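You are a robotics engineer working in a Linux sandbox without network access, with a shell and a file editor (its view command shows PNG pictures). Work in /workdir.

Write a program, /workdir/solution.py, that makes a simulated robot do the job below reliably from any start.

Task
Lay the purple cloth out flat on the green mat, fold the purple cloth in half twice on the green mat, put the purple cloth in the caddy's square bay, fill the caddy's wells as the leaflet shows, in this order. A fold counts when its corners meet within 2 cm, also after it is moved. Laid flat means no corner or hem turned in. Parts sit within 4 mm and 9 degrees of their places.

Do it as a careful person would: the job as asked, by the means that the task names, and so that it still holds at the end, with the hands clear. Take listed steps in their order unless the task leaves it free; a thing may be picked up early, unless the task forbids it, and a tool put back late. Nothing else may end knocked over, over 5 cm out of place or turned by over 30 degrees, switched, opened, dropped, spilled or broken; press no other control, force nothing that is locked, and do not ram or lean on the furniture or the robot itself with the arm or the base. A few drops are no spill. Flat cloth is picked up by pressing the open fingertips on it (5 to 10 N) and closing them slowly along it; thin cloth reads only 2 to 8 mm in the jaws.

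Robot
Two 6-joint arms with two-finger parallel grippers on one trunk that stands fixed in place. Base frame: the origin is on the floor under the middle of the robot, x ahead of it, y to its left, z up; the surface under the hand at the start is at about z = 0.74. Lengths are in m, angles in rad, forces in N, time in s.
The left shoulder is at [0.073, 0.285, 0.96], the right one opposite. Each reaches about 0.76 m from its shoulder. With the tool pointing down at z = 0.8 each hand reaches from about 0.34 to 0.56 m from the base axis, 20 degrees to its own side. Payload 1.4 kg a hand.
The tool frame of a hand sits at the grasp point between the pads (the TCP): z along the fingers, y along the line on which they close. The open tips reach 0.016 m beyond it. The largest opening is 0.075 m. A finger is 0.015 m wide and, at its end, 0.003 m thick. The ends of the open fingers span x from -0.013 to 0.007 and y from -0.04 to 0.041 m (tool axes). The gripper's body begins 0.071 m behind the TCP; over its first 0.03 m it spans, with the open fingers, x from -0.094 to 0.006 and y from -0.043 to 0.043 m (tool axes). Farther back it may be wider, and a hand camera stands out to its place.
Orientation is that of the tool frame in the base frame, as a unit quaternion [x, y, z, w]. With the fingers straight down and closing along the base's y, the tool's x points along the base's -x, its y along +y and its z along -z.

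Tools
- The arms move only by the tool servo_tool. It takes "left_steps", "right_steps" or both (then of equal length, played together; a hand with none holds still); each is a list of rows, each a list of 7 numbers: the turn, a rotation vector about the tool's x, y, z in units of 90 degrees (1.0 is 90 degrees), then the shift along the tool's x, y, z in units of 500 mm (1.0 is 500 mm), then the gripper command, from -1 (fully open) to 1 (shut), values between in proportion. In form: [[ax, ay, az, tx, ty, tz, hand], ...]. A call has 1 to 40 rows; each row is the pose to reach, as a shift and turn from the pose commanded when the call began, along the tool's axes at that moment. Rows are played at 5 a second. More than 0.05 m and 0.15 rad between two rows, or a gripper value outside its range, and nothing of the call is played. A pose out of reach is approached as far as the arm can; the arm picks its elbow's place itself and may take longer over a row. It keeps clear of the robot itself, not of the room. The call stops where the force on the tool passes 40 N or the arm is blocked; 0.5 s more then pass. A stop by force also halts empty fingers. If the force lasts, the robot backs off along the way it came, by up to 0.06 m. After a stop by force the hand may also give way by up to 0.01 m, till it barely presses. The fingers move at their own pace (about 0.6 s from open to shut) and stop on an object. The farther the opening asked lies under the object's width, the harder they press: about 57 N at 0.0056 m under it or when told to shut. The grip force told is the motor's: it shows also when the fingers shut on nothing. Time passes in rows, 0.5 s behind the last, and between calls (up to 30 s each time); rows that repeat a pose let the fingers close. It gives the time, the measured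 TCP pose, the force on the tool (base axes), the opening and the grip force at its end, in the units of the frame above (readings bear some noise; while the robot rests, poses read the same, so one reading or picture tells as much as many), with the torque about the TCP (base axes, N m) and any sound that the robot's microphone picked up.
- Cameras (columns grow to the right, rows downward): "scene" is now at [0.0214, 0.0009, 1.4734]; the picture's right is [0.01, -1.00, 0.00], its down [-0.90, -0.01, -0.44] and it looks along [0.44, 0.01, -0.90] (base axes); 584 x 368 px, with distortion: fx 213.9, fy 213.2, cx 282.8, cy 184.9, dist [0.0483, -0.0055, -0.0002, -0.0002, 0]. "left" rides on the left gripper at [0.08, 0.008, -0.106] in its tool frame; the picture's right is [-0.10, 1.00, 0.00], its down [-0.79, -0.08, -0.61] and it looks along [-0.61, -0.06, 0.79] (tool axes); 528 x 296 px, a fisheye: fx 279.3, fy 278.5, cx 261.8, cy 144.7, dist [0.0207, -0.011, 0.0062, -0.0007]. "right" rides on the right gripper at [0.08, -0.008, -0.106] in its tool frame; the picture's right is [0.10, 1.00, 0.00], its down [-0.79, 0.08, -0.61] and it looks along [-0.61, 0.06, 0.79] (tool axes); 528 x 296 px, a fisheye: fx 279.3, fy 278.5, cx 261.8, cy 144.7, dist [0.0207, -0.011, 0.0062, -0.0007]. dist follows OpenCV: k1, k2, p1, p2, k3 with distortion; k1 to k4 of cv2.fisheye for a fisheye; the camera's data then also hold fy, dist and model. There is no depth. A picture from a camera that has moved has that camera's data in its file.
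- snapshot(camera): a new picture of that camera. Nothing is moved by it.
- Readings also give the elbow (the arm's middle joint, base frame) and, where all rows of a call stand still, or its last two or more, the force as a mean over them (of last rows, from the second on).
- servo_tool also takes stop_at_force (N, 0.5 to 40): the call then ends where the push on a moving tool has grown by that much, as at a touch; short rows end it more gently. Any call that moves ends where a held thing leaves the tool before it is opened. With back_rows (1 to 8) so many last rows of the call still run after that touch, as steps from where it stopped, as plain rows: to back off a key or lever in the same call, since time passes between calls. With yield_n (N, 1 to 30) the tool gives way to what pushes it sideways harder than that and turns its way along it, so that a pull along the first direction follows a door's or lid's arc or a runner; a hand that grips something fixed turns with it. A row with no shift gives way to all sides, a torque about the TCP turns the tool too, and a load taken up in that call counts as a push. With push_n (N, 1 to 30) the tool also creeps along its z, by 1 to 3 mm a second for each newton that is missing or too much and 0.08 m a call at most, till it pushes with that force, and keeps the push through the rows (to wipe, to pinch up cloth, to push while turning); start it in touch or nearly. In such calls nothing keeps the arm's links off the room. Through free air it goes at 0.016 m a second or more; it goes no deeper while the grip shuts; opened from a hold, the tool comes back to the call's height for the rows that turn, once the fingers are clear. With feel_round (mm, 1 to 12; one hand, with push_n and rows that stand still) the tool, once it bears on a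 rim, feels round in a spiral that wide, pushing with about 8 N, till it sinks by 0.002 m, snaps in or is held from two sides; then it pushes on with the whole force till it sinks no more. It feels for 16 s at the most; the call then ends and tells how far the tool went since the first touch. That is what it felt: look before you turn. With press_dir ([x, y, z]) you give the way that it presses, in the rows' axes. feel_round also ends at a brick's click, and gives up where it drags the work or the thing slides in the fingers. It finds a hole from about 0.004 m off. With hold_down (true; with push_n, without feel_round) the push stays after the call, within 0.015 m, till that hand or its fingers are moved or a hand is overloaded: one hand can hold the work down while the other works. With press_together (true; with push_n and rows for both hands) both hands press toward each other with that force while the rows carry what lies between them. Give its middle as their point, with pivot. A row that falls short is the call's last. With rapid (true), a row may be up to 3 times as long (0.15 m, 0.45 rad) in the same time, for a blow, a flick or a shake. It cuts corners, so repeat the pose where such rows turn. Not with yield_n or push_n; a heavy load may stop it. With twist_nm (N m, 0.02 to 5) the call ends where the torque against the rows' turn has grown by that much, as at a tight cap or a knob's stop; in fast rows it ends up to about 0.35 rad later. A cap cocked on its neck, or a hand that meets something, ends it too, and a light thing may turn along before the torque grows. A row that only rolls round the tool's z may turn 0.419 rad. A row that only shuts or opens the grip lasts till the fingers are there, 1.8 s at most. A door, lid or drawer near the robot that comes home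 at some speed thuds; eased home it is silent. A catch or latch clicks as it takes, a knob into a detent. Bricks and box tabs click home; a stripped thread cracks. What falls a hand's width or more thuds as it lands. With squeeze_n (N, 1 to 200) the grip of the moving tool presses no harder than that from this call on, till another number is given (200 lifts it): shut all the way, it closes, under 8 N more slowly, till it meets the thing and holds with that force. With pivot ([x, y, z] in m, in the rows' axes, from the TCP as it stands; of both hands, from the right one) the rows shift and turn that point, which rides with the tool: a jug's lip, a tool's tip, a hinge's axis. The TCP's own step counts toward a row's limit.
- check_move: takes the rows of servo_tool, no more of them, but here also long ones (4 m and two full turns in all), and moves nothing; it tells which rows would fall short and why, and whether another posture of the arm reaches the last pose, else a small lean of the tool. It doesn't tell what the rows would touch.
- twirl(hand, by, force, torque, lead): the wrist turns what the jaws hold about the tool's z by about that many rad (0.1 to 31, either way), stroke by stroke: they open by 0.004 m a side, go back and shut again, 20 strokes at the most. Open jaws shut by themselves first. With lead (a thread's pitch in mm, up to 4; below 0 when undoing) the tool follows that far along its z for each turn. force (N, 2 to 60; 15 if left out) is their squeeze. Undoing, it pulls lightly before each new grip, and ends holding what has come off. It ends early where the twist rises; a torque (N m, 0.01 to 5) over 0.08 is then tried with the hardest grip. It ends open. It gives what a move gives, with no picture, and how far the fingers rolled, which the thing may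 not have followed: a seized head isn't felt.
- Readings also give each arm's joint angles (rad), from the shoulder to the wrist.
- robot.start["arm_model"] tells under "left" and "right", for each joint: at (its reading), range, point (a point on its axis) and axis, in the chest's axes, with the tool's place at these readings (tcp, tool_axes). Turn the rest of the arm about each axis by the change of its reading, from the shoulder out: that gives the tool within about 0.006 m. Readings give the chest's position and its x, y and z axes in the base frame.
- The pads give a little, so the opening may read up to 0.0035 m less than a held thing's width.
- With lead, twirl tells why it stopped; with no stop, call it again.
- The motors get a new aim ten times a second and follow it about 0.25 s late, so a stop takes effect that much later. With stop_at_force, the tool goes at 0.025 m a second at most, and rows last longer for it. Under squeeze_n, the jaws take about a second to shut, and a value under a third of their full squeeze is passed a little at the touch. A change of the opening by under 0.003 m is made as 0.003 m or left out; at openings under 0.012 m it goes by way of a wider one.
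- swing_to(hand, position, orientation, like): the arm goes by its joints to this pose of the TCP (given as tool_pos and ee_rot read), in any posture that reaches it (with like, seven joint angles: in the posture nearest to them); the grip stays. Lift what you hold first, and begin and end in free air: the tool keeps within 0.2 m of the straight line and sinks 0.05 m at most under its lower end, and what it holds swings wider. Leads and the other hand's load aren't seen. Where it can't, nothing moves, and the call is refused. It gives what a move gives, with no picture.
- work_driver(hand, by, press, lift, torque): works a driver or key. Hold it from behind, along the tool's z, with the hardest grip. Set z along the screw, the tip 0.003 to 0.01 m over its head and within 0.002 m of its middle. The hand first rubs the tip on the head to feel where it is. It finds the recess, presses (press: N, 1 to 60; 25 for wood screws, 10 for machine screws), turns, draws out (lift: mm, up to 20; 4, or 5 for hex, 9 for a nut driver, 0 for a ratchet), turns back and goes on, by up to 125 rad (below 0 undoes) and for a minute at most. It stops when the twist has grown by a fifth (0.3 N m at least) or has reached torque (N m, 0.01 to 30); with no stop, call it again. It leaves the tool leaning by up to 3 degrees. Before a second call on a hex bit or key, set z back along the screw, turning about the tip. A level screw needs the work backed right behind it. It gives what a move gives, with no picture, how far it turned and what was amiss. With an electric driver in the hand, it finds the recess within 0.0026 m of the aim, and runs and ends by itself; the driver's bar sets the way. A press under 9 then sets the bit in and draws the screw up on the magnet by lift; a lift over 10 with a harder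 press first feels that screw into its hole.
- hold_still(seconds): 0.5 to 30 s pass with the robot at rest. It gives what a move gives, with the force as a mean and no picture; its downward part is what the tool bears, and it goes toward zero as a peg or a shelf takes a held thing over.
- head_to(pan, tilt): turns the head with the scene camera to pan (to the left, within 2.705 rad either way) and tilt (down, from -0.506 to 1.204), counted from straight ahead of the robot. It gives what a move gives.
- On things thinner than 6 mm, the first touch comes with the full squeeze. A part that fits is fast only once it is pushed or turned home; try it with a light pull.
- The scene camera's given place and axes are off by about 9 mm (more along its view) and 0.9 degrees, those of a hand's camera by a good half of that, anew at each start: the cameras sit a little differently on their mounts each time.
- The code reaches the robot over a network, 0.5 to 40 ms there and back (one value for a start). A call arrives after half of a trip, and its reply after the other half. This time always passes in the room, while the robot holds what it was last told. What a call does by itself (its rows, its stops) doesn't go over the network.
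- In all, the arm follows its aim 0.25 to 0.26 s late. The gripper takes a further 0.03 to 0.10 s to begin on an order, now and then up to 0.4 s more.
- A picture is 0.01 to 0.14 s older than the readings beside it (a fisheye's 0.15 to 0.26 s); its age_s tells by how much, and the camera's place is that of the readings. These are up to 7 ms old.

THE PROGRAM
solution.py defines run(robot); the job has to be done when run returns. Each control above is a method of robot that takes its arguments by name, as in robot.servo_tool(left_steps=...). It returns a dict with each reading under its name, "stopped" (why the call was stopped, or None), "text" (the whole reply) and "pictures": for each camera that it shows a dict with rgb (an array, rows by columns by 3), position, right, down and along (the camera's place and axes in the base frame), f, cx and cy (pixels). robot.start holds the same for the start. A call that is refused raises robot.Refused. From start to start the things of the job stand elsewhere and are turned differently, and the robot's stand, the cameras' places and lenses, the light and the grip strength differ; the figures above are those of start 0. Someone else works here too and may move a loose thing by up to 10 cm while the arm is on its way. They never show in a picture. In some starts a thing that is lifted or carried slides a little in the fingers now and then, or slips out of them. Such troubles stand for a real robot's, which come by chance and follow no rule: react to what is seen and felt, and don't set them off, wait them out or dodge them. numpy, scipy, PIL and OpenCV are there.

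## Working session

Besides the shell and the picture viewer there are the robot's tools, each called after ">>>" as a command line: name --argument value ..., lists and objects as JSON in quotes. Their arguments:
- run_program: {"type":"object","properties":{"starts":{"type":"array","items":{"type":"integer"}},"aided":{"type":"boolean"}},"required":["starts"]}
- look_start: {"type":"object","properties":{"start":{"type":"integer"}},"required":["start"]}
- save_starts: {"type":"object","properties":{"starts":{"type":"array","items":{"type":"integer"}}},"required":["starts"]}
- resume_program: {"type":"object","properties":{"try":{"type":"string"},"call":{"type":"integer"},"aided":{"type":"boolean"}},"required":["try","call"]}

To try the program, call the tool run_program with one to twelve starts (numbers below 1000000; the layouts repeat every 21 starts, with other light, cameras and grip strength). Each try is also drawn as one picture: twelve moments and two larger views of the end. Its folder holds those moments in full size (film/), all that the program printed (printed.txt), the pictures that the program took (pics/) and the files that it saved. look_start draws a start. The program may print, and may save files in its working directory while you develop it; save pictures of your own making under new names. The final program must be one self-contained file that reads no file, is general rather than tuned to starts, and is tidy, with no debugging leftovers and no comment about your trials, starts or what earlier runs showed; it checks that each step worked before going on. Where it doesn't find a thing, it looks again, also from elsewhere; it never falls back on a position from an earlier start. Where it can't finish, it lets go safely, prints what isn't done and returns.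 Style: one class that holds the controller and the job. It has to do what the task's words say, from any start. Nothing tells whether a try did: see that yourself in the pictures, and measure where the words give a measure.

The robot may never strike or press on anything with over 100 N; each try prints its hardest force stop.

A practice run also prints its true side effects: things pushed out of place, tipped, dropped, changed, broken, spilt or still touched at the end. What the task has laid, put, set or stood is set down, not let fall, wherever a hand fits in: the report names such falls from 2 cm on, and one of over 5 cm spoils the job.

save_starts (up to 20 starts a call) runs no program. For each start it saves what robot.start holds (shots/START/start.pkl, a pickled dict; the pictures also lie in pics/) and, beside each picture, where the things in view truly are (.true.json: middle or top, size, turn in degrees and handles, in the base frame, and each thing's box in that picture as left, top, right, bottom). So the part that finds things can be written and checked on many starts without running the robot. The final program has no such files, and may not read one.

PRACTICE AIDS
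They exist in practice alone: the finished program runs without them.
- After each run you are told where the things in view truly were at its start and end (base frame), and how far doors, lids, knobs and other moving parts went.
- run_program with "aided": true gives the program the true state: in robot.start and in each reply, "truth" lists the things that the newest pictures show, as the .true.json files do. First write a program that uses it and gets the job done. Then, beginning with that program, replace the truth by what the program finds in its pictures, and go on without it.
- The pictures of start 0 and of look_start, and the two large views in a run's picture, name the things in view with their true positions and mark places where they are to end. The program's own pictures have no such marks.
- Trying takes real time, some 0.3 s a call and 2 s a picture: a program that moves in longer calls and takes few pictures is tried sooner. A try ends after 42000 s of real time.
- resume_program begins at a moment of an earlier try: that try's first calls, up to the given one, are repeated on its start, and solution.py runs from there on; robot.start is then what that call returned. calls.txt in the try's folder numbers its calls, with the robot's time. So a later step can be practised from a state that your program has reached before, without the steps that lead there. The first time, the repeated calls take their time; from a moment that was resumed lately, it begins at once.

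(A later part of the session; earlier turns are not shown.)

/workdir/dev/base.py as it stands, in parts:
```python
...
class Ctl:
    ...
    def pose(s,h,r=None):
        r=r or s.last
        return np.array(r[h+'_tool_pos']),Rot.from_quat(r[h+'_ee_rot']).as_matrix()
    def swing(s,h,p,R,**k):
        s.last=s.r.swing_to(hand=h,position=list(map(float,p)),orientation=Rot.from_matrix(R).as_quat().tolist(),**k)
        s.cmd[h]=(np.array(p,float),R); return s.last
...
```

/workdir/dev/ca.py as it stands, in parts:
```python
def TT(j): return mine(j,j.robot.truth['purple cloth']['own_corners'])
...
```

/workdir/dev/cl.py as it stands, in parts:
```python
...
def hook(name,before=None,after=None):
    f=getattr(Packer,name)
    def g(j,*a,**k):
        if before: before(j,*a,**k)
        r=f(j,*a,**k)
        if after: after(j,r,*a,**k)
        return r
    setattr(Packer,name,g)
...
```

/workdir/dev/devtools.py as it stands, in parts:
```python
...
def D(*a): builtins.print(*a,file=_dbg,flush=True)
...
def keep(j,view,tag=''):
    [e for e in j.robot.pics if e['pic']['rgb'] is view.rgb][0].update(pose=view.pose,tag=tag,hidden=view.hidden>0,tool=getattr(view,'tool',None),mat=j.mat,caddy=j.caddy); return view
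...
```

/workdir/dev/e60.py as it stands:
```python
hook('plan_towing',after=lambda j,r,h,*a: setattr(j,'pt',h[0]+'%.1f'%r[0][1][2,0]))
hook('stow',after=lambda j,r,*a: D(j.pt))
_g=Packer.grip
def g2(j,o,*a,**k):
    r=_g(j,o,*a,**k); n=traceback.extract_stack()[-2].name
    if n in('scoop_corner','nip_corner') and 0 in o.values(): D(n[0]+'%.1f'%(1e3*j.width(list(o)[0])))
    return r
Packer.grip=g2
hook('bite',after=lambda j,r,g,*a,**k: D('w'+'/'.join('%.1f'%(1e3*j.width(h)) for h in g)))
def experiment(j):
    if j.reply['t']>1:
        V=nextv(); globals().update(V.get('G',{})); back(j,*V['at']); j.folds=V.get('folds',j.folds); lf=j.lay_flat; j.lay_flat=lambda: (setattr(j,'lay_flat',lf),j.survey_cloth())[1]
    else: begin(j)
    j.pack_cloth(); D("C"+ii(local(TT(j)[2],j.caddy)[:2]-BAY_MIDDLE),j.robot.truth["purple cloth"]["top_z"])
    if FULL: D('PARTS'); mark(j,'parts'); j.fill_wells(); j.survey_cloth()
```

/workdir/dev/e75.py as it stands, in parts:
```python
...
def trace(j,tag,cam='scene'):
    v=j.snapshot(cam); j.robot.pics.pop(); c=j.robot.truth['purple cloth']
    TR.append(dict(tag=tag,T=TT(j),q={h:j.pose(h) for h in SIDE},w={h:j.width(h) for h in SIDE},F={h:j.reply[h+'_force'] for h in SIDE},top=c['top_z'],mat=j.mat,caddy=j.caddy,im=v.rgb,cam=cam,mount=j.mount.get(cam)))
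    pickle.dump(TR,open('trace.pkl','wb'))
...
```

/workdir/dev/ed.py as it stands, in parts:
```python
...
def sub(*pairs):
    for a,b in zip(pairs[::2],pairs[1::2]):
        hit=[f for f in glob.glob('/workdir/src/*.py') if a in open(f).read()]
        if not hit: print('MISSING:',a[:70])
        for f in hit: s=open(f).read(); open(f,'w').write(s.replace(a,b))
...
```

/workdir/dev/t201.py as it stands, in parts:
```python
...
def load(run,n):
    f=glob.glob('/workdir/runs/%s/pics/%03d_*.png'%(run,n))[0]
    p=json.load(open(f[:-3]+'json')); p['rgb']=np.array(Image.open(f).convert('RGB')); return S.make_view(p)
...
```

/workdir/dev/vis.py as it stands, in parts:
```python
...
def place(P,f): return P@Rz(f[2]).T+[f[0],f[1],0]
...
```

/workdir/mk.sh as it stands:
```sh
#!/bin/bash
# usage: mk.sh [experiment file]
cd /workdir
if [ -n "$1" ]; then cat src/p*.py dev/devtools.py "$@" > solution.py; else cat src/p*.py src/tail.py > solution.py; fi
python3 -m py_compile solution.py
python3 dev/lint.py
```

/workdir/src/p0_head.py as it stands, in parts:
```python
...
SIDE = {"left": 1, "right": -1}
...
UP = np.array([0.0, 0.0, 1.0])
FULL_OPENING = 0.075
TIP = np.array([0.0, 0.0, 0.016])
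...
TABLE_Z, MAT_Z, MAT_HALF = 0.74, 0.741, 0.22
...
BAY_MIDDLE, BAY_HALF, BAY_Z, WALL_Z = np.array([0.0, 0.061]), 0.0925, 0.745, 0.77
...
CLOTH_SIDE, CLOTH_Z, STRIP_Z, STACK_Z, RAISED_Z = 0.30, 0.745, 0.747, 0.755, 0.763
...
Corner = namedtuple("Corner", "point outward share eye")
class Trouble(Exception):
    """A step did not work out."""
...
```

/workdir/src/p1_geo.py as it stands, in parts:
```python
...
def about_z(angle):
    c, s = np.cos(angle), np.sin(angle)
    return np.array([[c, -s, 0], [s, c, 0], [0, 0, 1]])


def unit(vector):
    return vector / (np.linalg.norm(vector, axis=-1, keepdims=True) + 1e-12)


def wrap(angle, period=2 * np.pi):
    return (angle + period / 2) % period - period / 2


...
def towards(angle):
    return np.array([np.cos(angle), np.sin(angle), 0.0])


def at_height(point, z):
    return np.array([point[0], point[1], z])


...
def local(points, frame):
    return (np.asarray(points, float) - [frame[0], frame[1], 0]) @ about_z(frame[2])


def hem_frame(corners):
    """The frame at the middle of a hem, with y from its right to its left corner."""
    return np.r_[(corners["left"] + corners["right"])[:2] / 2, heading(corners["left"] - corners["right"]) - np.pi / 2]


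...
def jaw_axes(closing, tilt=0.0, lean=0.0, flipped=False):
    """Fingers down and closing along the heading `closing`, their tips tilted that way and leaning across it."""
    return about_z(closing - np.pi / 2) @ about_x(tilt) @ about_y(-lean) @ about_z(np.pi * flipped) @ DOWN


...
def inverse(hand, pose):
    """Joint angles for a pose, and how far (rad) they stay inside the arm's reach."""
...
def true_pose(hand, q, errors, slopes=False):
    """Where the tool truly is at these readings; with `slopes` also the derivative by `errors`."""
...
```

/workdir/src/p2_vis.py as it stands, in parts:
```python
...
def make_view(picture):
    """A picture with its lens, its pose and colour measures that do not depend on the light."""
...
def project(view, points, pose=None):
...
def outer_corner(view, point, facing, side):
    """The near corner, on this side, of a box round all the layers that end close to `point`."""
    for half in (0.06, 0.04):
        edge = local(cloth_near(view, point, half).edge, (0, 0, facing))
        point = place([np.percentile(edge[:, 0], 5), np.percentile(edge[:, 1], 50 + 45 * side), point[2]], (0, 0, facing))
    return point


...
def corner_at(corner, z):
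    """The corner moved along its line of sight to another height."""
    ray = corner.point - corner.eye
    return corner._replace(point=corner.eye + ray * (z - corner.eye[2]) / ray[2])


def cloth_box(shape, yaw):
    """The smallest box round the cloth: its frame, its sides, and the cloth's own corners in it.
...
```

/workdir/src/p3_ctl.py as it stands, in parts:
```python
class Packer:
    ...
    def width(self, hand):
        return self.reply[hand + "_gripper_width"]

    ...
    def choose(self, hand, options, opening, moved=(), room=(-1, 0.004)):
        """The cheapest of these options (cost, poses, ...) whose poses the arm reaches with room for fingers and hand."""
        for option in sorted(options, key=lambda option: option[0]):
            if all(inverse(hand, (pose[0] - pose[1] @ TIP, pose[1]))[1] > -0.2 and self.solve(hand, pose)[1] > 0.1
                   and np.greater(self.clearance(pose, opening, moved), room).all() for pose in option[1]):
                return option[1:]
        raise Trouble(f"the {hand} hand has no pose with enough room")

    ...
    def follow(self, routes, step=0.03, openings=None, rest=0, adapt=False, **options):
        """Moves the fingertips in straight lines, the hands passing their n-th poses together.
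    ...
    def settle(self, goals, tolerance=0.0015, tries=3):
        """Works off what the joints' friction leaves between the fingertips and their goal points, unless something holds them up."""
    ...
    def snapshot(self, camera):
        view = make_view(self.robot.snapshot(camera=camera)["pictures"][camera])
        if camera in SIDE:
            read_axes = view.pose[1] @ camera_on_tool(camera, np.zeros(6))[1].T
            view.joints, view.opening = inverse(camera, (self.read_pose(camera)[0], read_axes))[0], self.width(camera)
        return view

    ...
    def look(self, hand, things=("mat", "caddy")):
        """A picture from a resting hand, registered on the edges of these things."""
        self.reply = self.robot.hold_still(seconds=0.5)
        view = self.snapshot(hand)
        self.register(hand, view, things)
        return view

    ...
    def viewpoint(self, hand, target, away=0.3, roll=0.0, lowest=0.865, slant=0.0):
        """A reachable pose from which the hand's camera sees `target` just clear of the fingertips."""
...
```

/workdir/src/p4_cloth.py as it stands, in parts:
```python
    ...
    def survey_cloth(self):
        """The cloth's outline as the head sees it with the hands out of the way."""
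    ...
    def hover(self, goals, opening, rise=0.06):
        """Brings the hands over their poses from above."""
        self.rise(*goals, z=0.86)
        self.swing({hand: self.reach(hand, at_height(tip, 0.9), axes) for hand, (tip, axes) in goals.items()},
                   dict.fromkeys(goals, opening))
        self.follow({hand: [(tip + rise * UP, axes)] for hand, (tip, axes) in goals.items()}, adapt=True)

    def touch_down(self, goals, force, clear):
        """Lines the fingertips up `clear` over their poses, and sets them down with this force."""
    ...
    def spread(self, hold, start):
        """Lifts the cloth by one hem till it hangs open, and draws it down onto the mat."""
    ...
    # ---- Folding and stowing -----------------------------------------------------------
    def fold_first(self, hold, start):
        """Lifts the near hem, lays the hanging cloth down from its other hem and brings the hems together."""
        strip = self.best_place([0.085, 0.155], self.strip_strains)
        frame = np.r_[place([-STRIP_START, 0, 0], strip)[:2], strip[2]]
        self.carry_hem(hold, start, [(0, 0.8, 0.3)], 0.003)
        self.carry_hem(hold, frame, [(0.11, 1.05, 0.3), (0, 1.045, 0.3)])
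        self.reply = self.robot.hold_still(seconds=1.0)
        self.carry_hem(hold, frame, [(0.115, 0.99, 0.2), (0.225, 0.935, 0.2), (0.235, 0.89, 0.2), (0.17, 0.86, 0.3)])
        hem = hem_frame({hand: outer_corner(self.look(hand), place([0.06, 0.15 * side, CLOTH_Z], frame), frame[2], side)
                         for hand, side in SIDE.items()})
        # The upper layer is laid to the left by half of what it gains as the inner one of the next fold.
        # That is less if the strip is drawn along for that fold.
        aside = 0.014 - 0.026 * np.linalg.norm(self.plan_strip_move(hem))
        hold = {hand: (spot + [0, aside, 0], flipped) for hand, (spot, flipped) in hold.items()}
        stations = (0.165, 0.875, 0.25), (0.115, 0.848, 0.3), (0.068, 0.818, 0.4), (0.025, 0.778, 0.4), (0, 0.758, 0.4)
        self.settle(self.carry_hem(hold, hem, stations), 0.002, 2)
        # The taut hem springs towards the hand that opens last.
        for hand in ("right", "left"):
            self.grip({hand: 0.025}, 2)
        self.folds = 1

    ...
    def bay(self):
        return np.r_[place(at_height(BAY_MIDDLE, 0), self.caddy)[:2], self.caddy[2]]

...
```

```bash
cd /workdir && python3 - <<'E'
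import pickle,numpy as np
R=[r for r in pickle.load(open('stow.pkl','rb')) if r['w']>7]; print(len(R),sorted({r['run'] for r in R}))
E
time python3 dev/t139.py 213,214,215,216,217,218,220,221,222,223,224,225,226,230,231,232; cat > dev/t204.py <<'E'
import pickle,numpy as np
np.set_printoptions(precision=2,suppress=True,linewidth=200)
R=[r for r in pickle.load(open('stow.pkl','rb')) if r['w']>7]; g=lambda k:np.array([r[k] for r in R],float); print(len(R))
P=np.array([r['P1'][:,:2] for r in R]); P0=np.array([r['P0'][:,:2] for r in R])
d=lambda P,i,j:np.linalg.norm(P[:,i]-P[:,j],axis=1)
for n,Q in (('mat',P0),('bay',P)): print(n,*['%s%s %.1f (%d)'%('ABCD'[i],'ABCD'[j],d(Q,i,j).mean(),(d(Q,i,j)>20).sum()) for i,j in((0,3),(1,2),(0,1),(2,3),(0,2),(1,3))])
W=np.maximum(g('M0'),g('M1')); print('fail',(W>20).sum())
for k,bins in (('sur',(-1,2,3,4,6,8,10,20)),('ws',(0,5,6,7,8,12)),('c5',(140,151,154,157,160,170)),('w',(7,8,8.5,9,9.5,12)),('tow',(-1,0,100,200))):
  f=g(k); print(k)
  for a,b in zip(bins,bins[1:]):
    s=(f>a)&(f<=b); print('  ',a,b,s.sum(),*['%s %.1f±%.1f'%(k,g(k)[s].mean(),g(k)[s].std()) for k in 'M0 M1 By1 ADy1 my0 my1 ADx1 mx1'.split()],(W[s]>20).sum())
E
python3 dev/t204.py
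```

```text
94 [220, 221, 224, 225, 226, 230, 231, 232]
141
mat AD 8.9 (4) BC 8.8 (0) AB 8.5 (4) CD 7.5 (0) AC 9.7 (4) BD 8.9 (1)
bay AD 10.3 (4) BC 8.7 (1) AB 9.9 (4) CD 9.7 (7) AC 11.9 (9) BD 10.6 (11)
fail 28
sur
   -1 2 21 M0 15.0±4.3 M1 17.5±4.9 By1 3.4±4.5 ADy1 12.8±5.1 my0 2.8±5.5 my1 1.8±6.9 ADx1 1.8±5.0 mx1 -0.9±5.3 8
   2 3 9 M0 13.7±3.6 M1 17.0±6.4 By1 3.4±6.2 ADy1 12.6±7.7 my0 -0.9±3.9 my1 -1.0±5.2 ADx1 1.6±5.7 mx1 -0.4±3.5 2
   3 4 13 M0 13.7±3.3 M1 15.9±4.3 By1 4.9±3.3 ADy1 11.6±3.8 my0 0.2±3.8 my1 3.1±4.2 ADx1 -1.9±4.1 mx1 3.5±8.2 2
   4 6 37 M0 13.3±3.5 M1 15.9±3.5 By1 7.2±4.0 ADy1 7.8±5.2 my0 0.8±3.5 my1 1.0±7.1 ADx1 -1.5±5.3 mx1 -2.0±4.7 6
   6 8 36 M0 11.9±2.8 M1 16.3±7.7 By1 6.4±8.1 ADy1 6.0±4.8 my0 0.3±3.8 my1 -2.1±8.4 ADx1 -2.6±5.4 mx1 -3.0±6.4 7
   8 10 19 M0 13.7±3.6 M1 14.0±2.7 By1 10.5±2.8 ADy1 2.3±4.6 my0 1.2±3.4 my1 -0.6±5.0 ADx1 -3.9±5.1 mx1 -3.1±4.7 1
   10 20 6 M0 17.9±1.1 M1 19.2±3.8 By1 13.4±4.1 ADy1 -1.4±3.8 my0 -0.1±6.2 my1 -2.9±7.8 ADx1 -5.9±4.1 mx1 -5.9±4.6 2
ws
   0 5 15 M0 15.0±4.6 M1 19.6±9.9 By1 2.5±10.5 ADy1 9.6±6.7 my0 -3.6±4.3 my1 -6.3±9.6 ADx1 -3.2±5.7 mx1 -0.3±6.3 5
   5 6 11 M0 12.2±1.4 M1 14.5±3.5 By1 4.7±5.5 ADy1 7.6±5.8 my0 0.8±3.3 my1 -1.5±7.1 ADx1 -1.8±5.2 mx1 -0.4±6.1 1
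   6 7 72 M0 13.1±3.7 M1 15.6±4.6 By1 8.2±4.8 ADy1 6.4±6.4 my0 1.5±3.3 my1 1.0±5.9 ADx1 -1.8±5.6 mx1 -2.1±6.1 12
   7 8 29 M0 13.2±2.8 M1 15.7±4.2 By1 7.0±3.7 ADy1 9.4±5.4 my0 0.7±4.0 my1 0.6±6.1 ADx1 -1.0±5.5 mx1 -2.1±4.7 5
   8 12 14 M0 15.7±3.7 M1 17.9±4.2 By1 4.4±5.7 ADy1 7.9±6.6 my0 2.3±6.2 my1 1.9±8.3 ADx1 -0.6±5.2 mx1 -2.6±6.3 5
c5
   140 151 39 M0 12.8±3.7 M1 16.1±4.4 By1 6.6±4.5 ADy1 6.6±6.4 my0 3.2±4.1 my1 -0.6±7.3 ADx1 -0.1±5.5 mx1 -3.7±5.4 9
   151 154 34 M0 14.3±3.3 M1 15.8±4.5 By1 7.5±4.0 ADy1 7.4±6.0 my0 0.4±4.0 my1 0.6±6.1 ADx1 -0.8±5.0 mx1 -2.8±5.7 6
   154 157 38 M0 13.3±3.5 M1 16.1±4.9 By1 6.8±5.1 ADy1 8.9±6.7 my0 -0.2±3.6 my1 1.0±5.7 ADx1 -2.6±6.3 mx1 -0.2±6.1 7
   157 160 22 M0 14.0±4.0 M1 16.8±8.8 By1 5.7±10.0 ADy1 7.5±6.0 my0 0.8±3.8 my1 -0.0±9.7 ADx1 -3.7±4.3 mx1 0.9±5.3 5
   160 170 8 M0 13.3±3.6 M1 17.2±3.0 By1 5.6±7.4 ADy1 7.8±5.8 my0 -3.6±3.7 my1 -3.7±6.8 ADx1 -2.6±4.2 mx1 -3.1±6.0 1
w
   7 8 48 M0 13.1±3.4 M1 17.0±6.5 By1 7.2±7.3 ADy1 7.7±6.7 my0 1.5±4.3 my1 0.1±7.6 ADx1 -1.8±5.6 mx1 -2.8±5.3 8
   8 8.5 42 M0 13.1±3.5 M1 16.0±4.5 By1 7.1±5.0 ADy1 6.6±5.3 my0 0.8±4.0 my1 0.5±7.6 ADx1 -2.0±5.6 mx1 -2.5±5.1 10
   8.5 9 46 M0 13.9±3.9 M1 15.5±5.1 By1 5.8±4.8 ADy1 8.4±6.5 my0 0.3±3.9 my1 -0.4±6.1 ADx1 -1.0±5.4 mx1 -0.5±6.9 9
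   9 9.5 3 M0 15.6±2.4 M1 15.9±2.1 By1 11.3±7.8 ADy1 2.5±7.3 my0 -2.0±0.5 my1 -4.1±0.9 ADx1 -5.0±5.7 mx1 0.3±6.1 0
   9.5 12 2 M0 18.5±2.4 M1 18.9±3.6 By1 0.9±1.0 ADy1 16.0±0.9 my0 1.8±10.8 my1 4.6±8.2 ADx1 -0.0±2.5 mx1 2.6±5.5 1
tow
   -1 0 50 M0 14.0±4.0 M1 16.3±3.9 By1 6.8±4.6 ADy1 9.9±5.3 my0 0.2±4.7 my1 1.3±5.9 ADx1 -2.2±4.6 mx1 -0.5±6.6 11
   0 100 22 M0 12.9±4.1 M1 15.5±3.2 By1 7.7±5.5 ADy1 7.8±5.9 my0 0.9±3.9 my1 2.6±5.5 ADx1 -4.1±4.5 mx1 -0.9±5.0 2
   100 200 69 M0 13.4±3.2 M1 16.3±6.8 By1 6.3±6.9 ADy1 5.9±6.7 my0 1.3±4.0 my1 -1.8±7.9 ADx1 -0.5±6.2 mx1 -3.0±5.4 15
real	0m46.858s
user	0m25.187s
sys	0m4.432s
```

```bash
cd /workdir && cat > dev/t205.py <<'E'
import sys,glob,pickle,cv2,numpy as np,re
exec(''.join(open(f).read() for f in sorted(glob.glob('/workdir/src/p[012]*.py'))))
np.set_printoptions(precision=2,suppress=True,linewidth=200)
R=[r for r in pickle.load(open('stow.pkl','rb')) if r['w']>7]; O=[]; off=None
for r in R:
    d='/workdir/runs/%d_start%d'%(r['run'],r['s']); t=open(d+'/dbg.txt').read().split('PARTS')[0]
    n=re.findall(r'^@(\d+) .*M\d+',t,re.M)
    if len(n)!=2: continue
    st=pickle.load(open(d+'/state_%s.pkl'%n[1],'rb')); lag=np.load(d+'/lag.npy'); l=lag[lag[:,0]<0]
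    if off is None:
        e=pickle.load(open(d+'/log.pkl','rb'))[3]['reply']; off=inverse('right',(np.array(e['right_tool_pos']),Rotation.from_quat(e['right_ee_rot']).as_matrix()))[0]-np.delete(e['right_joint angles'],2)
    cad=st['caddy']; bay=np.r_[place(at_height(BAY_MIDDLE,0),cad)[:2],cad[2]]; Rb=about_z(bay[2])
    Q=[true_pose('right',x[8:14]+off,st['errors']['right']) for x in l]; T=np.array([local(p+a@TIP,bay) for p,a in Q]); A=np.array([Rb.T@a for p,a in Q])
    k=[i for i in range(1,len(l)-3) if 6<=l[i,1]<=12 and T[i,2]<.765 and T[i,1]>.15 and abs(A[i,1,1])>.8 and l[i-1,1]==1 and any(T[i+m,1]<0 for m in (2,3))]
    if len(k)!=1: print('skip',d,k); continue
    k=k[0]; s=np.sign(A[k,1,1]); e=k+2+(T[k+2,1]>0)
    if l[e+1,1]==1: e+=1
    inner=T[k-1]+.0245*s*A[k-1,:,1]; c=r['P0'].mean(0)/1e3; u=unit(s*A[k,:,1]*[1,1,0])
    r=dict(r,slide=1e3*(T[k+1]-inner)@u,side=1e3*(T[k+1]-inner)@np.cross(u,UP),len0=1e3*(c-inner)[1],len1=1e3*(c-T[k+1])[1],gx=1e3*(T[k+1]-c)[0],z0=1e3*(inner[2]-.741),zo=1e3*((T[k-1]-.0245*s*A[k-1,:,1])[2]-.741),z1=1e3*(T[k+1,2]-.741),
      t0=s*A[k-1,2,1],t1=s*A[k+1,2,1],te=s*A[e,2,1],l1=A[k+1,0,2],le=A[e,0,2],sw=-u[0],F0=l[k-1,16],F1=l[k+1,16],Fy=(l[k+1,14:17]@Rb)[1],ex=1e3*T[e,0],ey=1e3*T[e,1],ez=1e3*(T[e,2]-.741),ge=1e3*(r['P1'].mean(0)/1e3-T[e])[1],gex=1e3*(T[e]-r['P1'].mean(0)/1e3)[0],new=r['run']>=225)
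    r['dt']=r['te']-r['t1']; r['dl']=r['le']-r['l1']; O.append(r)
pickle.dump(O,open('stow2.pkl','wb')); R=O; g=lambda k:np.array([r[k] for r in R],float); print(len(R))
K='slide side len0 len1 gx z0 zo z1 t0 t1 te dt l1 le dl sw F0 F1 Fy ex ey ez w dist x0 y0 yaw0 e0 sy0 top0 my0 mx0 By0 ADy0 ADx0 yaw1 x1 y1 ge gex new'.split()
print(' '.join('%s %.2f±%.2f'%(k,g(k).mean(),g(k).std()) for k in K))
for t in 'imy imx iADy iADx'.split():
    y=np.clip(g(t),-15,15); print(t,'%.1f'%y.std(),':',*['%s %.2f'%(k,c) for c,k in sorted([(np.corrcoef(y,g(k))[0,1],k) for k in K],key=lambda a:-abs(a[0]))[:10]])
    S=[]
    for _ in range(5):
        def res(k):
            X=np.c_[np.ones(len(y)),np.array([g(x) for x in S+[k]]).T]; b=np.linalg.lstsq(X,y,rcond=None)[0]; return (y-X@b).std(),k,b
        e,k,b=min((res(k) for k in K[:-6]+['new'] if k not in S),key=lambda a:a[0]); S.append(k); print('    ',S,'%.2f'%e,b)
E
python3 dev/t205.py
```

```text
skip /workdir/runs/230_start671 []
skip /workdir/runs/230_start672 []
skip /workdir/runs/230_start673 []
skip /workdir/runs/230_start675 []
skip /workdir/runs/230_start676 []
skip /workdir/runs/230_start678 []
skip /workdir/runs/230_start680 []
skip /workdir/runs/230_start683 []
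skip /workdir/runs/230_start684 []
skip /workdir/runs/230_start687 []
skip /workdir/runs/230_start689 []
skip /workdir/runs/230_start691 []
118
slide 8.35±5.62 side 9.59±6.02 len0 109.74±10.75 len1 99.88±12.35 gx 79.46±15.53 z0 12.22±1.40 zo 4.44±1.43 z1 12.92±2.39 t0 0.16±0.01 t1 0.25±0.06 te 0.23±0.10 dt -0.02±0.11 l1 0.38±0.15 le 0.39±0.13 dl 0.01±0.06 sw 0.17±0.07 F0 7.78±0.62 F1 7.80±2.24 Fy -4.16±1.99 ex -1.10±4.12 ey -50.48±3.33 ez 29.12±2.01 w 8.28±0.52 dist 523.61±58.91 x0 -126.06±39.85 y0 459.10±109.26 yaw0 3.27±3.94 e0 8.27±4.03 sy0 154.49±3.71 top0 39.79±4.67 my0 0.61±4.02 mx0 2.67±4.65 By0 7.75±3.92 ADy0 4.87±6.26 ADx0 1.46±6.15 yaw1 2.28±4.26 x1 2.97±6.65 y1 -0.24±4.13 ge 117.73±11.22 gex 74.14±15.30 new 0.40±0.49
imy 5.2 : l1 -0.49 z0 -0.48 zo -0.46 le -0.45 len0 0.45 gex -0.43 ADy0 0.41 gx -0.41 dist -0.41 x1 0.41
     ['l1'] 4.52 [  5.26 -16.68]
     ['l1', 'top0'] 4.25 [ 18.37 -16.67  -0.33]
     ['l1', 'top0', 't1'] 4.03 [ 11.54 -15.9   -0.32  23.64]
     ['l1', 'top0', 't1', 'ADy0'] 3.90 [  9.52 -13.24  -0.3   21.76   0.18]
     ['l1', 'top0', 't1', 'ADy0', 'len0'] 3.79 [ -2.77 -10.6   -0.26  17.02   0.19   0.1 ]
imx 4.3 : yaw1 -0.43 gex -0.43 top0 -0.40 ex -0.38 F1 0.35 gx -0.34 dl 0.33 side -0.33 y0 0.32 x1 0.32
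     ['top0'] 3.93 [ 9.76 -0.37]
     ['top0', 'gx'] 3.61 [18.61 -0.39 -0.1 ]
     ['top0', 'gx', 'ADx0'] 3.44 [21.46 -0.42 -0.12 -0.19]
     ['top0', 'gx', 'ADx0', 'ADy0'] 3.21 [18.01 -0.41 -0.09 -0.27  0.22]
     ['top0', 'gx', 'ADx0', 'ADy0', 'x0'] 3.07 [20.38 -0.4  -0.09 -0.25  0.24  0.02]
iADy 3.5 : gx 0.29 side 0.28 ADy0 -0.24 gex 0.23 l1 0.22 y0 -0.21 le 0.21 t1 -0.18 dist 0.17 sy0 -0.17
     ['gx'] 3.39 [-2.89  0.07]
     ['gx', 'By0'] 3.32 [-1.87  0.07 -0.18]
     ['gx', 'By0', 'ADy0'] 2.97 [ 6.04  0.03 -0.57 -0.36]
     ['gx', 'By0', 'ADy0', 'slide'] 2.92 [ 6.76  0.04 -0.59 -0.36 -0.1 ]
     ['gx', 'By0', 'ADy0', 'slide', 'side'] 2.87 [ 8.28  0.   -0.58 -0.34 -0.14  0.13]
iADx 3.9 : ADx0 -0.47 ex 0.47 y0 -0.45 l1 0.40 gx 0.39 z1 0.37 yaw0 0.36 Fy 0.36 dl -0.33 len0 -0.32
     ['ADx0'] 3.41 [-2.21 -0.3 ]
     ['ADx0', 'ex'] 3.04 [-1.84 -0.26  0.38]
     ['ADx0', 'ex', 'By0'] 2.79 [ 0.69 -0.31  0.38 -0.32]
     ['ADx0', 'ex', 'By0', 'top0'] 2.68 [-5.98 -0.3   0.37 -0.31  0.17]
     ['ADx0', 'ex', 'By0', 'top0', 'mx0'] 2.57 [-6.62 -0.28  0.4  -0.35  0.2  -0.17]
```

```bash
cd /workdir && grep -l "bayshot(j)" dev/e*.py; for r in $(ls -d runs/1[5-9][0-9]_* runs/2[0-3][0-9]_*); do [ -f $r/log.pkl ] && grep -q "^C(.*) top" $r/dbg.txt 2>/dev/null && echo $r; done | tail -40 | tr '\n' ' '; sed -n 272,350p src/p3_ctl.py; nproc; free -g | head -2
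```

```text
dev/e46.py
dev/e50.py
dev/e62.py
dev/e67.py
dev/e91.py
runs/160_start111 runs/161_start111 runs/162_start111 runs/164_start122 runs/166_start113 runs/180_start152 runs/227_start666 runs/228_start650 runs/229_start661     def viewpoint(self, hand, target, away=0.3, roll=0.0, lowest=0.865, slant=0.0):
        """A reachable pose from which the hand's camera sees `target` just clear of the fingertips."""
        facing, (eye, lens) = bearing(hand, target), self.mount[hand]
        sight, options = unit(lens @ [0, -0.27, 1]), []
        for swivel, lean in product((0, 0.5, -0.5, 1, -1), np.arange(-0.7, 0.75, 0.05)):
            axes = tool_axes(facing, lean, roll + swivel)
            cost = abs(np.arccos(-(axes @ sight)[2]) - slant) + abs(swivel)
            options += [(cost + 3 * extra, (target - axes @ (eye + (away + extra) * sight - TIP), axes))
                        for extra in np.arange(0, 0.2, 0.02)]
        for _, pose in sorted(options, key=lambda option: option[0]):
            if pose[0][2] >= lowest and distance(hand, pose[0]) > 0.15 and inverse(hand, (pose[0] - pose[1] @ TIP, pose[1]))[1] > 0.25:
                return pose
        raise Trouble(f"the {hand} hand cannot look at {np.round(target, 2).tolist()}")

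    def find_mat(self):
        """Turns the head till the mat is found, then centres it between mat and caddy."""
        for pan in (0.0, 0.6, -0.6):
            self.turn_head(pan)
            view = self.snapshot("scene")
            steps = np.arange(-1.0, 1.0, 0.004)
            points = grid((0, 0, 0), steps[steps > 0.05], steps, MAT_Z)
            green = cv2.morphologyEx((sample(view.green, project(view, points)) > 0.5).astype(np.uint8),
                                     cv2.MORPH_OPEN, np.ones((5, 5), np.uint8))
            count, labels, stats, _ = cv2.connectedComponentsWithStats(green)
            if count < 2 or stats[1:, 4].max() * 0.004 ** 2 < 0.08:
                continue
            patch = points[labels == 1 + stats[1:, 4].argmax()]
            yaw = wrap(np.radians(cv2.minAreaRect(patch[:, :2].astype(np.float32))[2]), np.pi / 2)
            square = local(patch, (0, 0, yaw))
            middle = place([square[:, 0].max() - MAT_HALF, square[:, 1].min() + MAT_HALF, 0], (0, 0, yaw))
            self.mat = np.r_[middle[:2], yaw]
            self.gaze = heading(place([0, -0.2, TABLE_Z], self.mat))
            self.turn_head(self.gaze)
            view = self.snapshot("scene")
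            given, frame = view.pose, self.mat

            def pose_for(change):
                eye, axes = compose(given, nudged((np.zeros(3), np.eye(3)), change))
                moved = frame + change[6:]
                return place(local(eye, moved), frame), about_z(-change[8]) @ axes

            change, _, count = fit_edges(view, pose_for, lambda eye: mat_edges(frame),
                                         np.array([0.007] * 3 + [0.01] * 3 + [0.05, 0.05, 0.1]), (12, 7, 4, 2.5))
            if count > 60:
                self.mat, self.scene_change = frame + change[6:], change[:6]
                return
        raise Trouble("the green mat is not to be seen")

    def calibrate(self, hand):
        """Learns how the camera sits on the hand and how the arm errs, from views of the mat."""
        corner = place([-0.08, -0.1 if hand == "left" else -0.22, MAT_Z], self.mat)
        shots = [(corner, 0.36, 0.0, 0.6), (corner, 0.36, 1.0, 0.6), (corner, 0.36, -1.0, 0.6),
                 (place([0.18, -0.2, MAT_Z], self.mat), 0.3, 0.0, 0.8),
                 (place([0.16, 0.16 if hand == "left" else -0.2, MAT_Z], self.mat), 0.3, 0.5 * SIDE[hand], 0.5),
                 (place([-0.15, -0.2, MAT_Z], self.mat), 0.3, -0.4, 0.3)]
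        views = []
        for target, away, roll, slant in shots:
            with suppress(Trouble):
                pose = self.viewpoint(hand, target, away, roll, 0.885, slant)
                self.swing({hand: pose}, {hand: 0.0 if len(views) % 2 else FULL_OPENING}, rest=2)
                views.append(self.snapshot(hand))
        shift, spread = np.zeros(6), np.array([0.004] * 3 + [0.006] * 3)
        for reach in (22, 12, 6, 3, 2):
            matches = [(view, *match_edges(view, finger_edges(view.opening), reach, camera_on_tool(hand, shift)))
                       for view in views]

            def misfit(trial):
                mount = camera_on_tool(hand, trial)
                return np.concatenate([((project(view, points, mount) - pixels) * normals).sum(1) * 4 / reach
                                       for view, points, pixels, normals in matches] + [trial / spread])

            shift = least_squares(misfit, shift, loss="soft_l1", x_scale=spread).x
        self.mount[hand] = camera_on_tool(hand, shift)
        for coarse in (True, True, False):
            self.sightings[hand] = []
            for view in views:
                self.register(hand, view, ("mat",), coarse)
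        if len(self.sightings[hand]) < 3:
            raise Trouble(f"the {hand} hand's camera does not find the mat")
2
               total        used        free      shared  buff/cache   available
Mem:               3           0           1           0           2           3
```

```bash
cd /workdir && cat dev/e91.py | cut -c1-300; for r in runs/227_start666 runs/228_start650 runs/229_start661; do echo $r; cat $r/dbg.txt | tr '\n' ';'; echo; done; cat > dev/t206.py <<'E'
import sys,glob,pickle,cv2,numpy as np,re
exec(''.join(open(f).read() for f in sorted(glob.glob('/workdir/src/p[012]*.py'))))
ims=[]
for d in sys.argv[1].split(','):
  for d in sorted(glob.glob('/workdir/runs/%s_*'%d)):
    L=pickle.load(open(d+'/log.pkl','rb'))
    for e in [e for e in L if e.get('tag','').startswith('XBay')][:1]:
        i=np.clip(e['pic']['rgb'][...,::-1]*1.6,0,255).astype(np.uint8); v=make_view(e['pic']); v.pose=e['pose']
        x,y=project(v,place([0,.061,.76],e['caddy'])).astype(int); y=np.clip(y,110,186)
        ims.append(cv2.resize(i[y-110:y+110,x-110:x+110],None,fx=2,fy=2,interpolation=cv2.INTER_CUBIC))
ims+=[0*ims[0]]*(-len(ims)%3); cv2.imwrite('/workdir/view/a.png',np.vstack([np.hstack(ims[k:k+3]) for k in range(0,len(ims),3)]))
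E
python3 dev/t206.py 164,166,180,227,228,229
```

```text
def bayc(j,t):
    keep(j,j.scene(),'Xj'); T=np.round(1e3*(local(TT(j),j.caddy)-[*BAY_MIDDLE,BAY_Z])).astype(int)
    D('J'+t,*['%s%d/%d/%d'%(n,*T[i]) for n,i in zip('CBAD',(2,1,0,3))],'M%d'%round(cdist(T[:,:2],T[:,:2]).max()))
def _jog(j,h,o):
    if o!=STOW_OPENING or h!='right': return
    tip,axes=j.pose(h); bayc(j,'0'); R=about_z(j.caddy[2])
    for k,(x,y,a) in enumerate(((-.008,.02,.04),(-.016,.04,.08),(-.016,.025,.08))):
        j.carry({h:[(tip+R@[x,y,0],about_z(a)@axes)]},0.008); bayc(j,str(k+1))
hook('slip_out',before=_jog,after=lambda j,r,h,o: o==STOW_OPENING and (bayc(j,'end'),bayshot(j)))
runs/227_start666
666;@2 A8/8 B-2/-1 D-1/-12 M22;w8.6;J0 C-78/59/3 B-82/54/11 A-77/72/15 D-93/42/29 M34;J1 C-78/59/3 B-82/55/10 A-78/72/14 D-94/42/30 M34;J2 C-78/59/3 B-82/57/11 A-79/77/13 D-94/48/34 M33;J3 C-78/59/3 B-82/58/11 A-79/78/13 D-94/48/34 M34;Jend C-78/59/3 B-82/58/11 A-78/79/13 D-95/51/33 M33;C(-78 59) top 0.782;r-0.5;@41 A0/20 B-5/-2 D-17/-8 M33;C(-78 59) 0.782;MARK end 41 t 309;
runs/228_start650
650;@2 A2/-4 B-2/6 D3/-9 M16;w8.8;J0 C-81/66/3 B-85/72/11 A-85/63/16 D-83/50/22 M22;J1 C-81/66/3 B-84/74/11 A-86/66/15 D-84/54/22 M20;J2 C-81/66/3 B-84/82/9 A-84/78/15 D-83/69/21 M16;J3 C-81/66/3 B-84/82/9 A-84/80/15 D-83/71/21 M16;Jend C-81/66/3 B-84/82/9 A-84/80/15 D-83/71/21 M16;C(-81 66) top 0.787;r-0.4;@39 A-3/15 B-3/17 D-2/6 M17;C(-81 66) 0.787;MARK end 39 t 278;
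runs/229_start661
661;@2 A9/15 B0/5 D-3/1 M18;w8.6;J0 C-86/59/6 B-86/60/13 A-84/71/16 D-90/54/28 M18;J1 C-86/58/6 B-87/60/13 A-85/71/15 D-91/54/29 M18;J2 C-86/59/6 B-87/60/13 A-85/71/15 D-93/58/30 M15;J3 C-86/59/6 B-87/60/13 A-85/71/15 D-93/58/30 M15;Jend C-86/59/6 B-87/60/13 A-85/71/15 D-92/59/29 M14;C(-86 59) top 0.779;r-0.5;@40 A0/12 B-1/0 D-6/-1 M14;C(-86 59) 0.779;MARK end 40 t 292;
```

View /workdir/view/a.png

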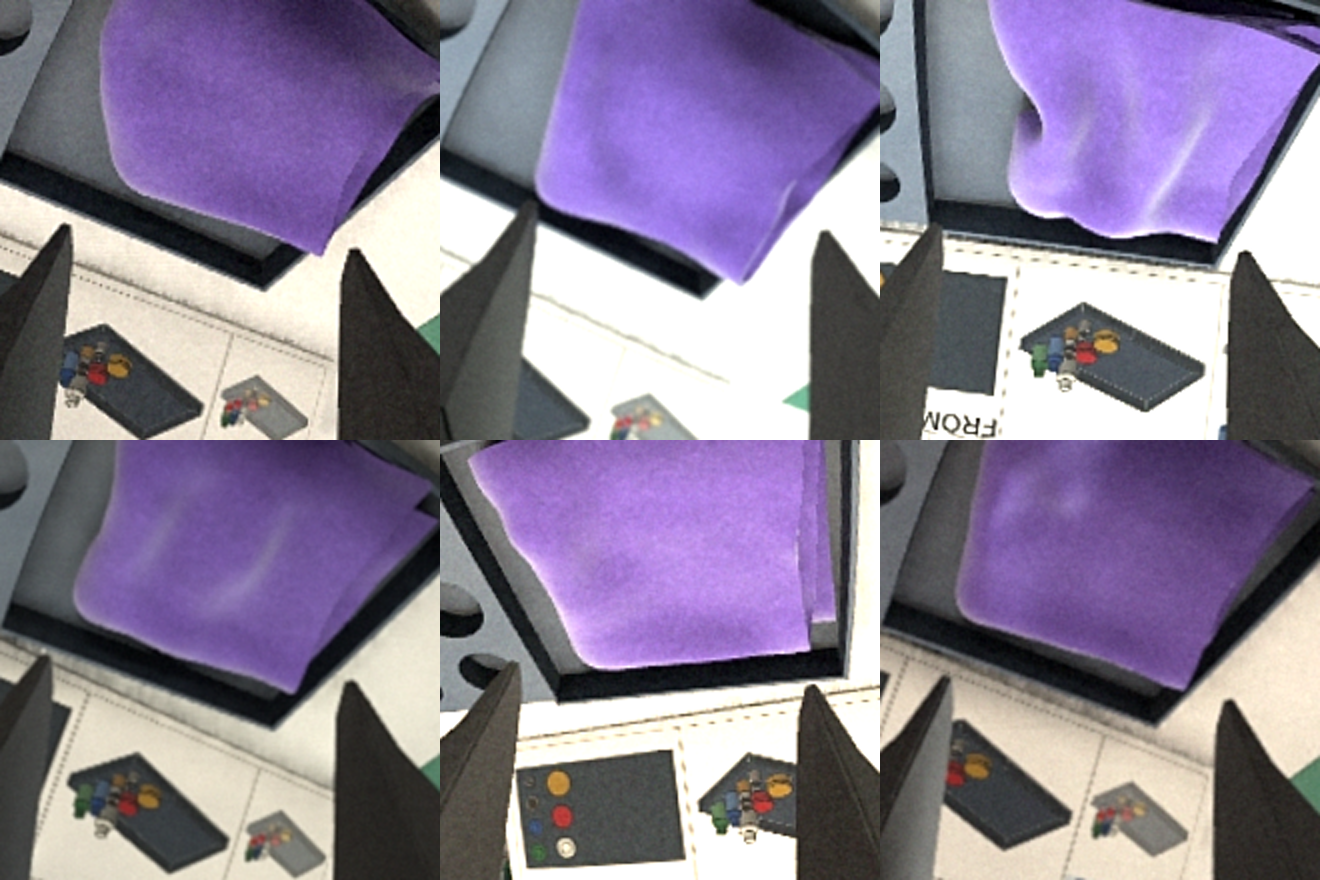

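```bash
cd /workdir && cat dev/ed.py && cp -r src src_236 && cat > dev/e100.py <<'E'
def lay(j,t,frame,floor,hand=None):
    j.snapshot('scene'); T=1e3*(local(TT(j),frame)-[0,0,floor]); H=np.zeros(3)
    if hand:
        tip,ax=j.pose(hand); H=1e3*(local(tip-j.width(hand)/2*ax[:,1]*np.sign(ax[:,1]@j.out),frame)-[0,0,floor])
    j.__dict__.setdefault('trace',[]).append((t,T,H)); pickle.dump(j.trace,open('trace.pkl','wb'))
def pat(j,hand,spot,out,floor,frame,tag,limit=1,depths=(.006,.012,.018)):
    way=j.out=towards(out); options=[]
    for lean,tilt,swivel,flip in product(np.arange(-.8,.96,.05),(.08,.2,-.05),(0,.2,-.2),(0,1)):
        axes=jaw_axes(out+swivel,tilt,lean,flip); half=FULL_OPENING/2*axes[:,1]*np.sign(axes[:,1]@way)
        tip=at_height(spot,floor+.002+.005*abs(axes[2,0])+max(-tilt,0)*.075)+half
        options.append((abs(lean)+3*abs(tilt-.08)+1.5*abs(swivel)+.6*flip,[(tip+d*way,axes) for d in (min(.014,limit),*[.005-x for x in depths])]))
    poses=j.choose(hand,options,FULL_OPENING)[0]
    j.hover({hand:poses[0]},FULL_OPENING); keep(j,j.look(hand),'XP'+tag)
    j.touch_down({hand:poses[0]},0,.035); j.settle({hand:poses[0][0]},.002,1); lay(j,tag+'0',frame,floor,hand)
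    for k,p in enumerate(poses[1:]):
        j.follow({hand:[p]},.004); lay(j,tag+str(k+1),frame,floor,hand)
    j.follow({hand:[(poses[-1][0]+.012*way+.003*UP,poses[0][1]),(poses[-1][0]+.014*way+.05*UP,poses[0][1])]},.01); j.reply=j.robot.hold_still(seconds=1.5); lay(j,tag+'e',frame,floor,hand)
def square(j,hand,floor,tag):
    shape=j.survey_cloth(); stack,_,seen=cloth_box(shape,j.mat[2]); c=at_height(seen[1],floor+.012); c=corner_at(Corner(seen[1],0,0,shape.view.pose[0]),floor+.012).point
    j.swing({hand:j.viewpoint(hand,c,.22)},{hand:FULL_OPENING}); v=keep(j,j.look(hand),'XQ'+tag)
    yaw=stack[2]; c=outer_corner(v,c,yaw,1); frame=np.r_[c[:2],yaw]; lay(j,tag,frame,floor)
    spot=c+.016*towards(yaw); limit=1
    if tag=='b':
        x,y,_=local(spot,j.bay()); D('spot',ii([x,y])); spot=spot+max(-.07-x,0)*towards(yaw); limit=BAY_HALF-.003-y; yaw=j.caddy[2]
    try:
        pat(j,hand,spot,yaw+np.pi/2,floor,frame,tag+'y',limit)
        if tag=='m' and j.X: pat(j,hand,c-.03*towards(yaw+np.pi/2),yaw+np.pi,floor,frame,tag+'x',1,(.005,.01))
    except Trouble as e: D('nopat',e)
def _m(j,r,*a): j.X=True; square(j,'left',MAT_Z,'m')
def _b(j,r,*a):
    if j.pt[0]=='r': square(j,'right',BAY_Z,'b')
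hook('fold_second',after=_m); hook('stow',after=_b)
E
python3 - <<'E'
import sys; sys.path.insert(0,'dev')
from ed import *
sub('''        hem = hem_frame({hand: outer_corner(self.look(hand), place([0.06, 0.15 * side, CLOTH_Z], frame), frame[2], side)
                         for hand, side in SIDE.items()})
''','''        try:
            hem = self.lower_hem(frame)
        except Trouble:
            self.spread(hold, np.r_[place([0.17, 0, 0], frame)[:2], frame[2]])
            raise
''')
sub('''    def fold_first(self, hold, start):
''','''    def lower_hem(self, frame):
        """The frame of the hem that the hanging cloth has been laid down from, at the origin of `frame`."""
        hem = hem_frame({hand: outer_corner(self.look(hand), place([0.06, 0.15 * side, CLOTH_Z], frame), frame[2], side)
                         for hand, side in SIDE.items()})
        if abs(wrap(hem[2] - frame[2])) > 0.15:
            raise Trouble("the lower half of the cloth has come down askew")
        return hem

    def fold_first(self, hold, start):
''')
E
cat >> dev/e100.py <<'E'
hook('lower_hem',after=lambda j,r,f: D('hem'+ii([*local(at_height(r,0),f)[:2],wrap(r[2]-f[2])])))
E
cat > dev/t207.py <<'E'
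import glob,sys,pickle,numpy as np
from scipy.spatial.distance import cdist
ii=lambda a:' '.join('%3d'%round(x) for x in a)
for f in sorted(glob.glob('/workdir/runs/%s_*/trace.pkl'%sys.argv[1])):
    L=pickle.load(open(f,'rb')); s=int(f.split('start')[1].split('/')[0]); print(s,'L%d'%(s%21),' '.join('%s:%d'%(t,round(cdist(T[:,:2],T[:,:2]).max())) for t,T,H in L))
    for t,T,H in L:
        T=T[[2,1,0,3]]
        if len(sys.argv)>2 and t in sys.argv[2].split(','): print('   %-3s'%t,'f',ii(H),'|y',ii(T[:,1]),'|x',ii(T[:,0]),'|z',ii(T[:,2]))
E
./mk.sh dev/cl.py dev/pa.py dev/ca.py dev/half.py dev/e60.py dev/e86.py dev/e100.py | grep -v "NO ATTR"
```

```text
import glob
def sub(*pairs):
    for a,b in zip(pairs[::2],pairs[1::2]):
        hit=[f for f in glob.glob('/workdir/src/*.py') if a in open(f).read()]
        if not hit: print('MISSING:',a[:70])
        for f in hit: s=open(f).read(); open(f,'w').write(s.replace(a,b))
def cut(a,z,b):
    hit=[f for f in glob.glob('/workdir/src/*.py') if a in open(f).read()]
    assert len(hit)==1,(a,hit); s=open(hit[0]).read(); i=s.index(a); k=s.index(z,i+1) if z else len(s)
    open(hit[0],'w').write(s[:i]+b+s[k:])
import re
def swap(name,new):
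    for p in glob.glob('/workdir/src/*.py'):
        s=open(p).read(); m=re.search(r'^    def %s\(.*?(?=\n    def |\n    @|\n    # ----|\Z)'%name,s,re.S|re.M)
        if m: open(p,'w').write(s[:m.start()]+new+s[m.end()+(0 if new else 1):]); return
    print('MISSING',name)
```

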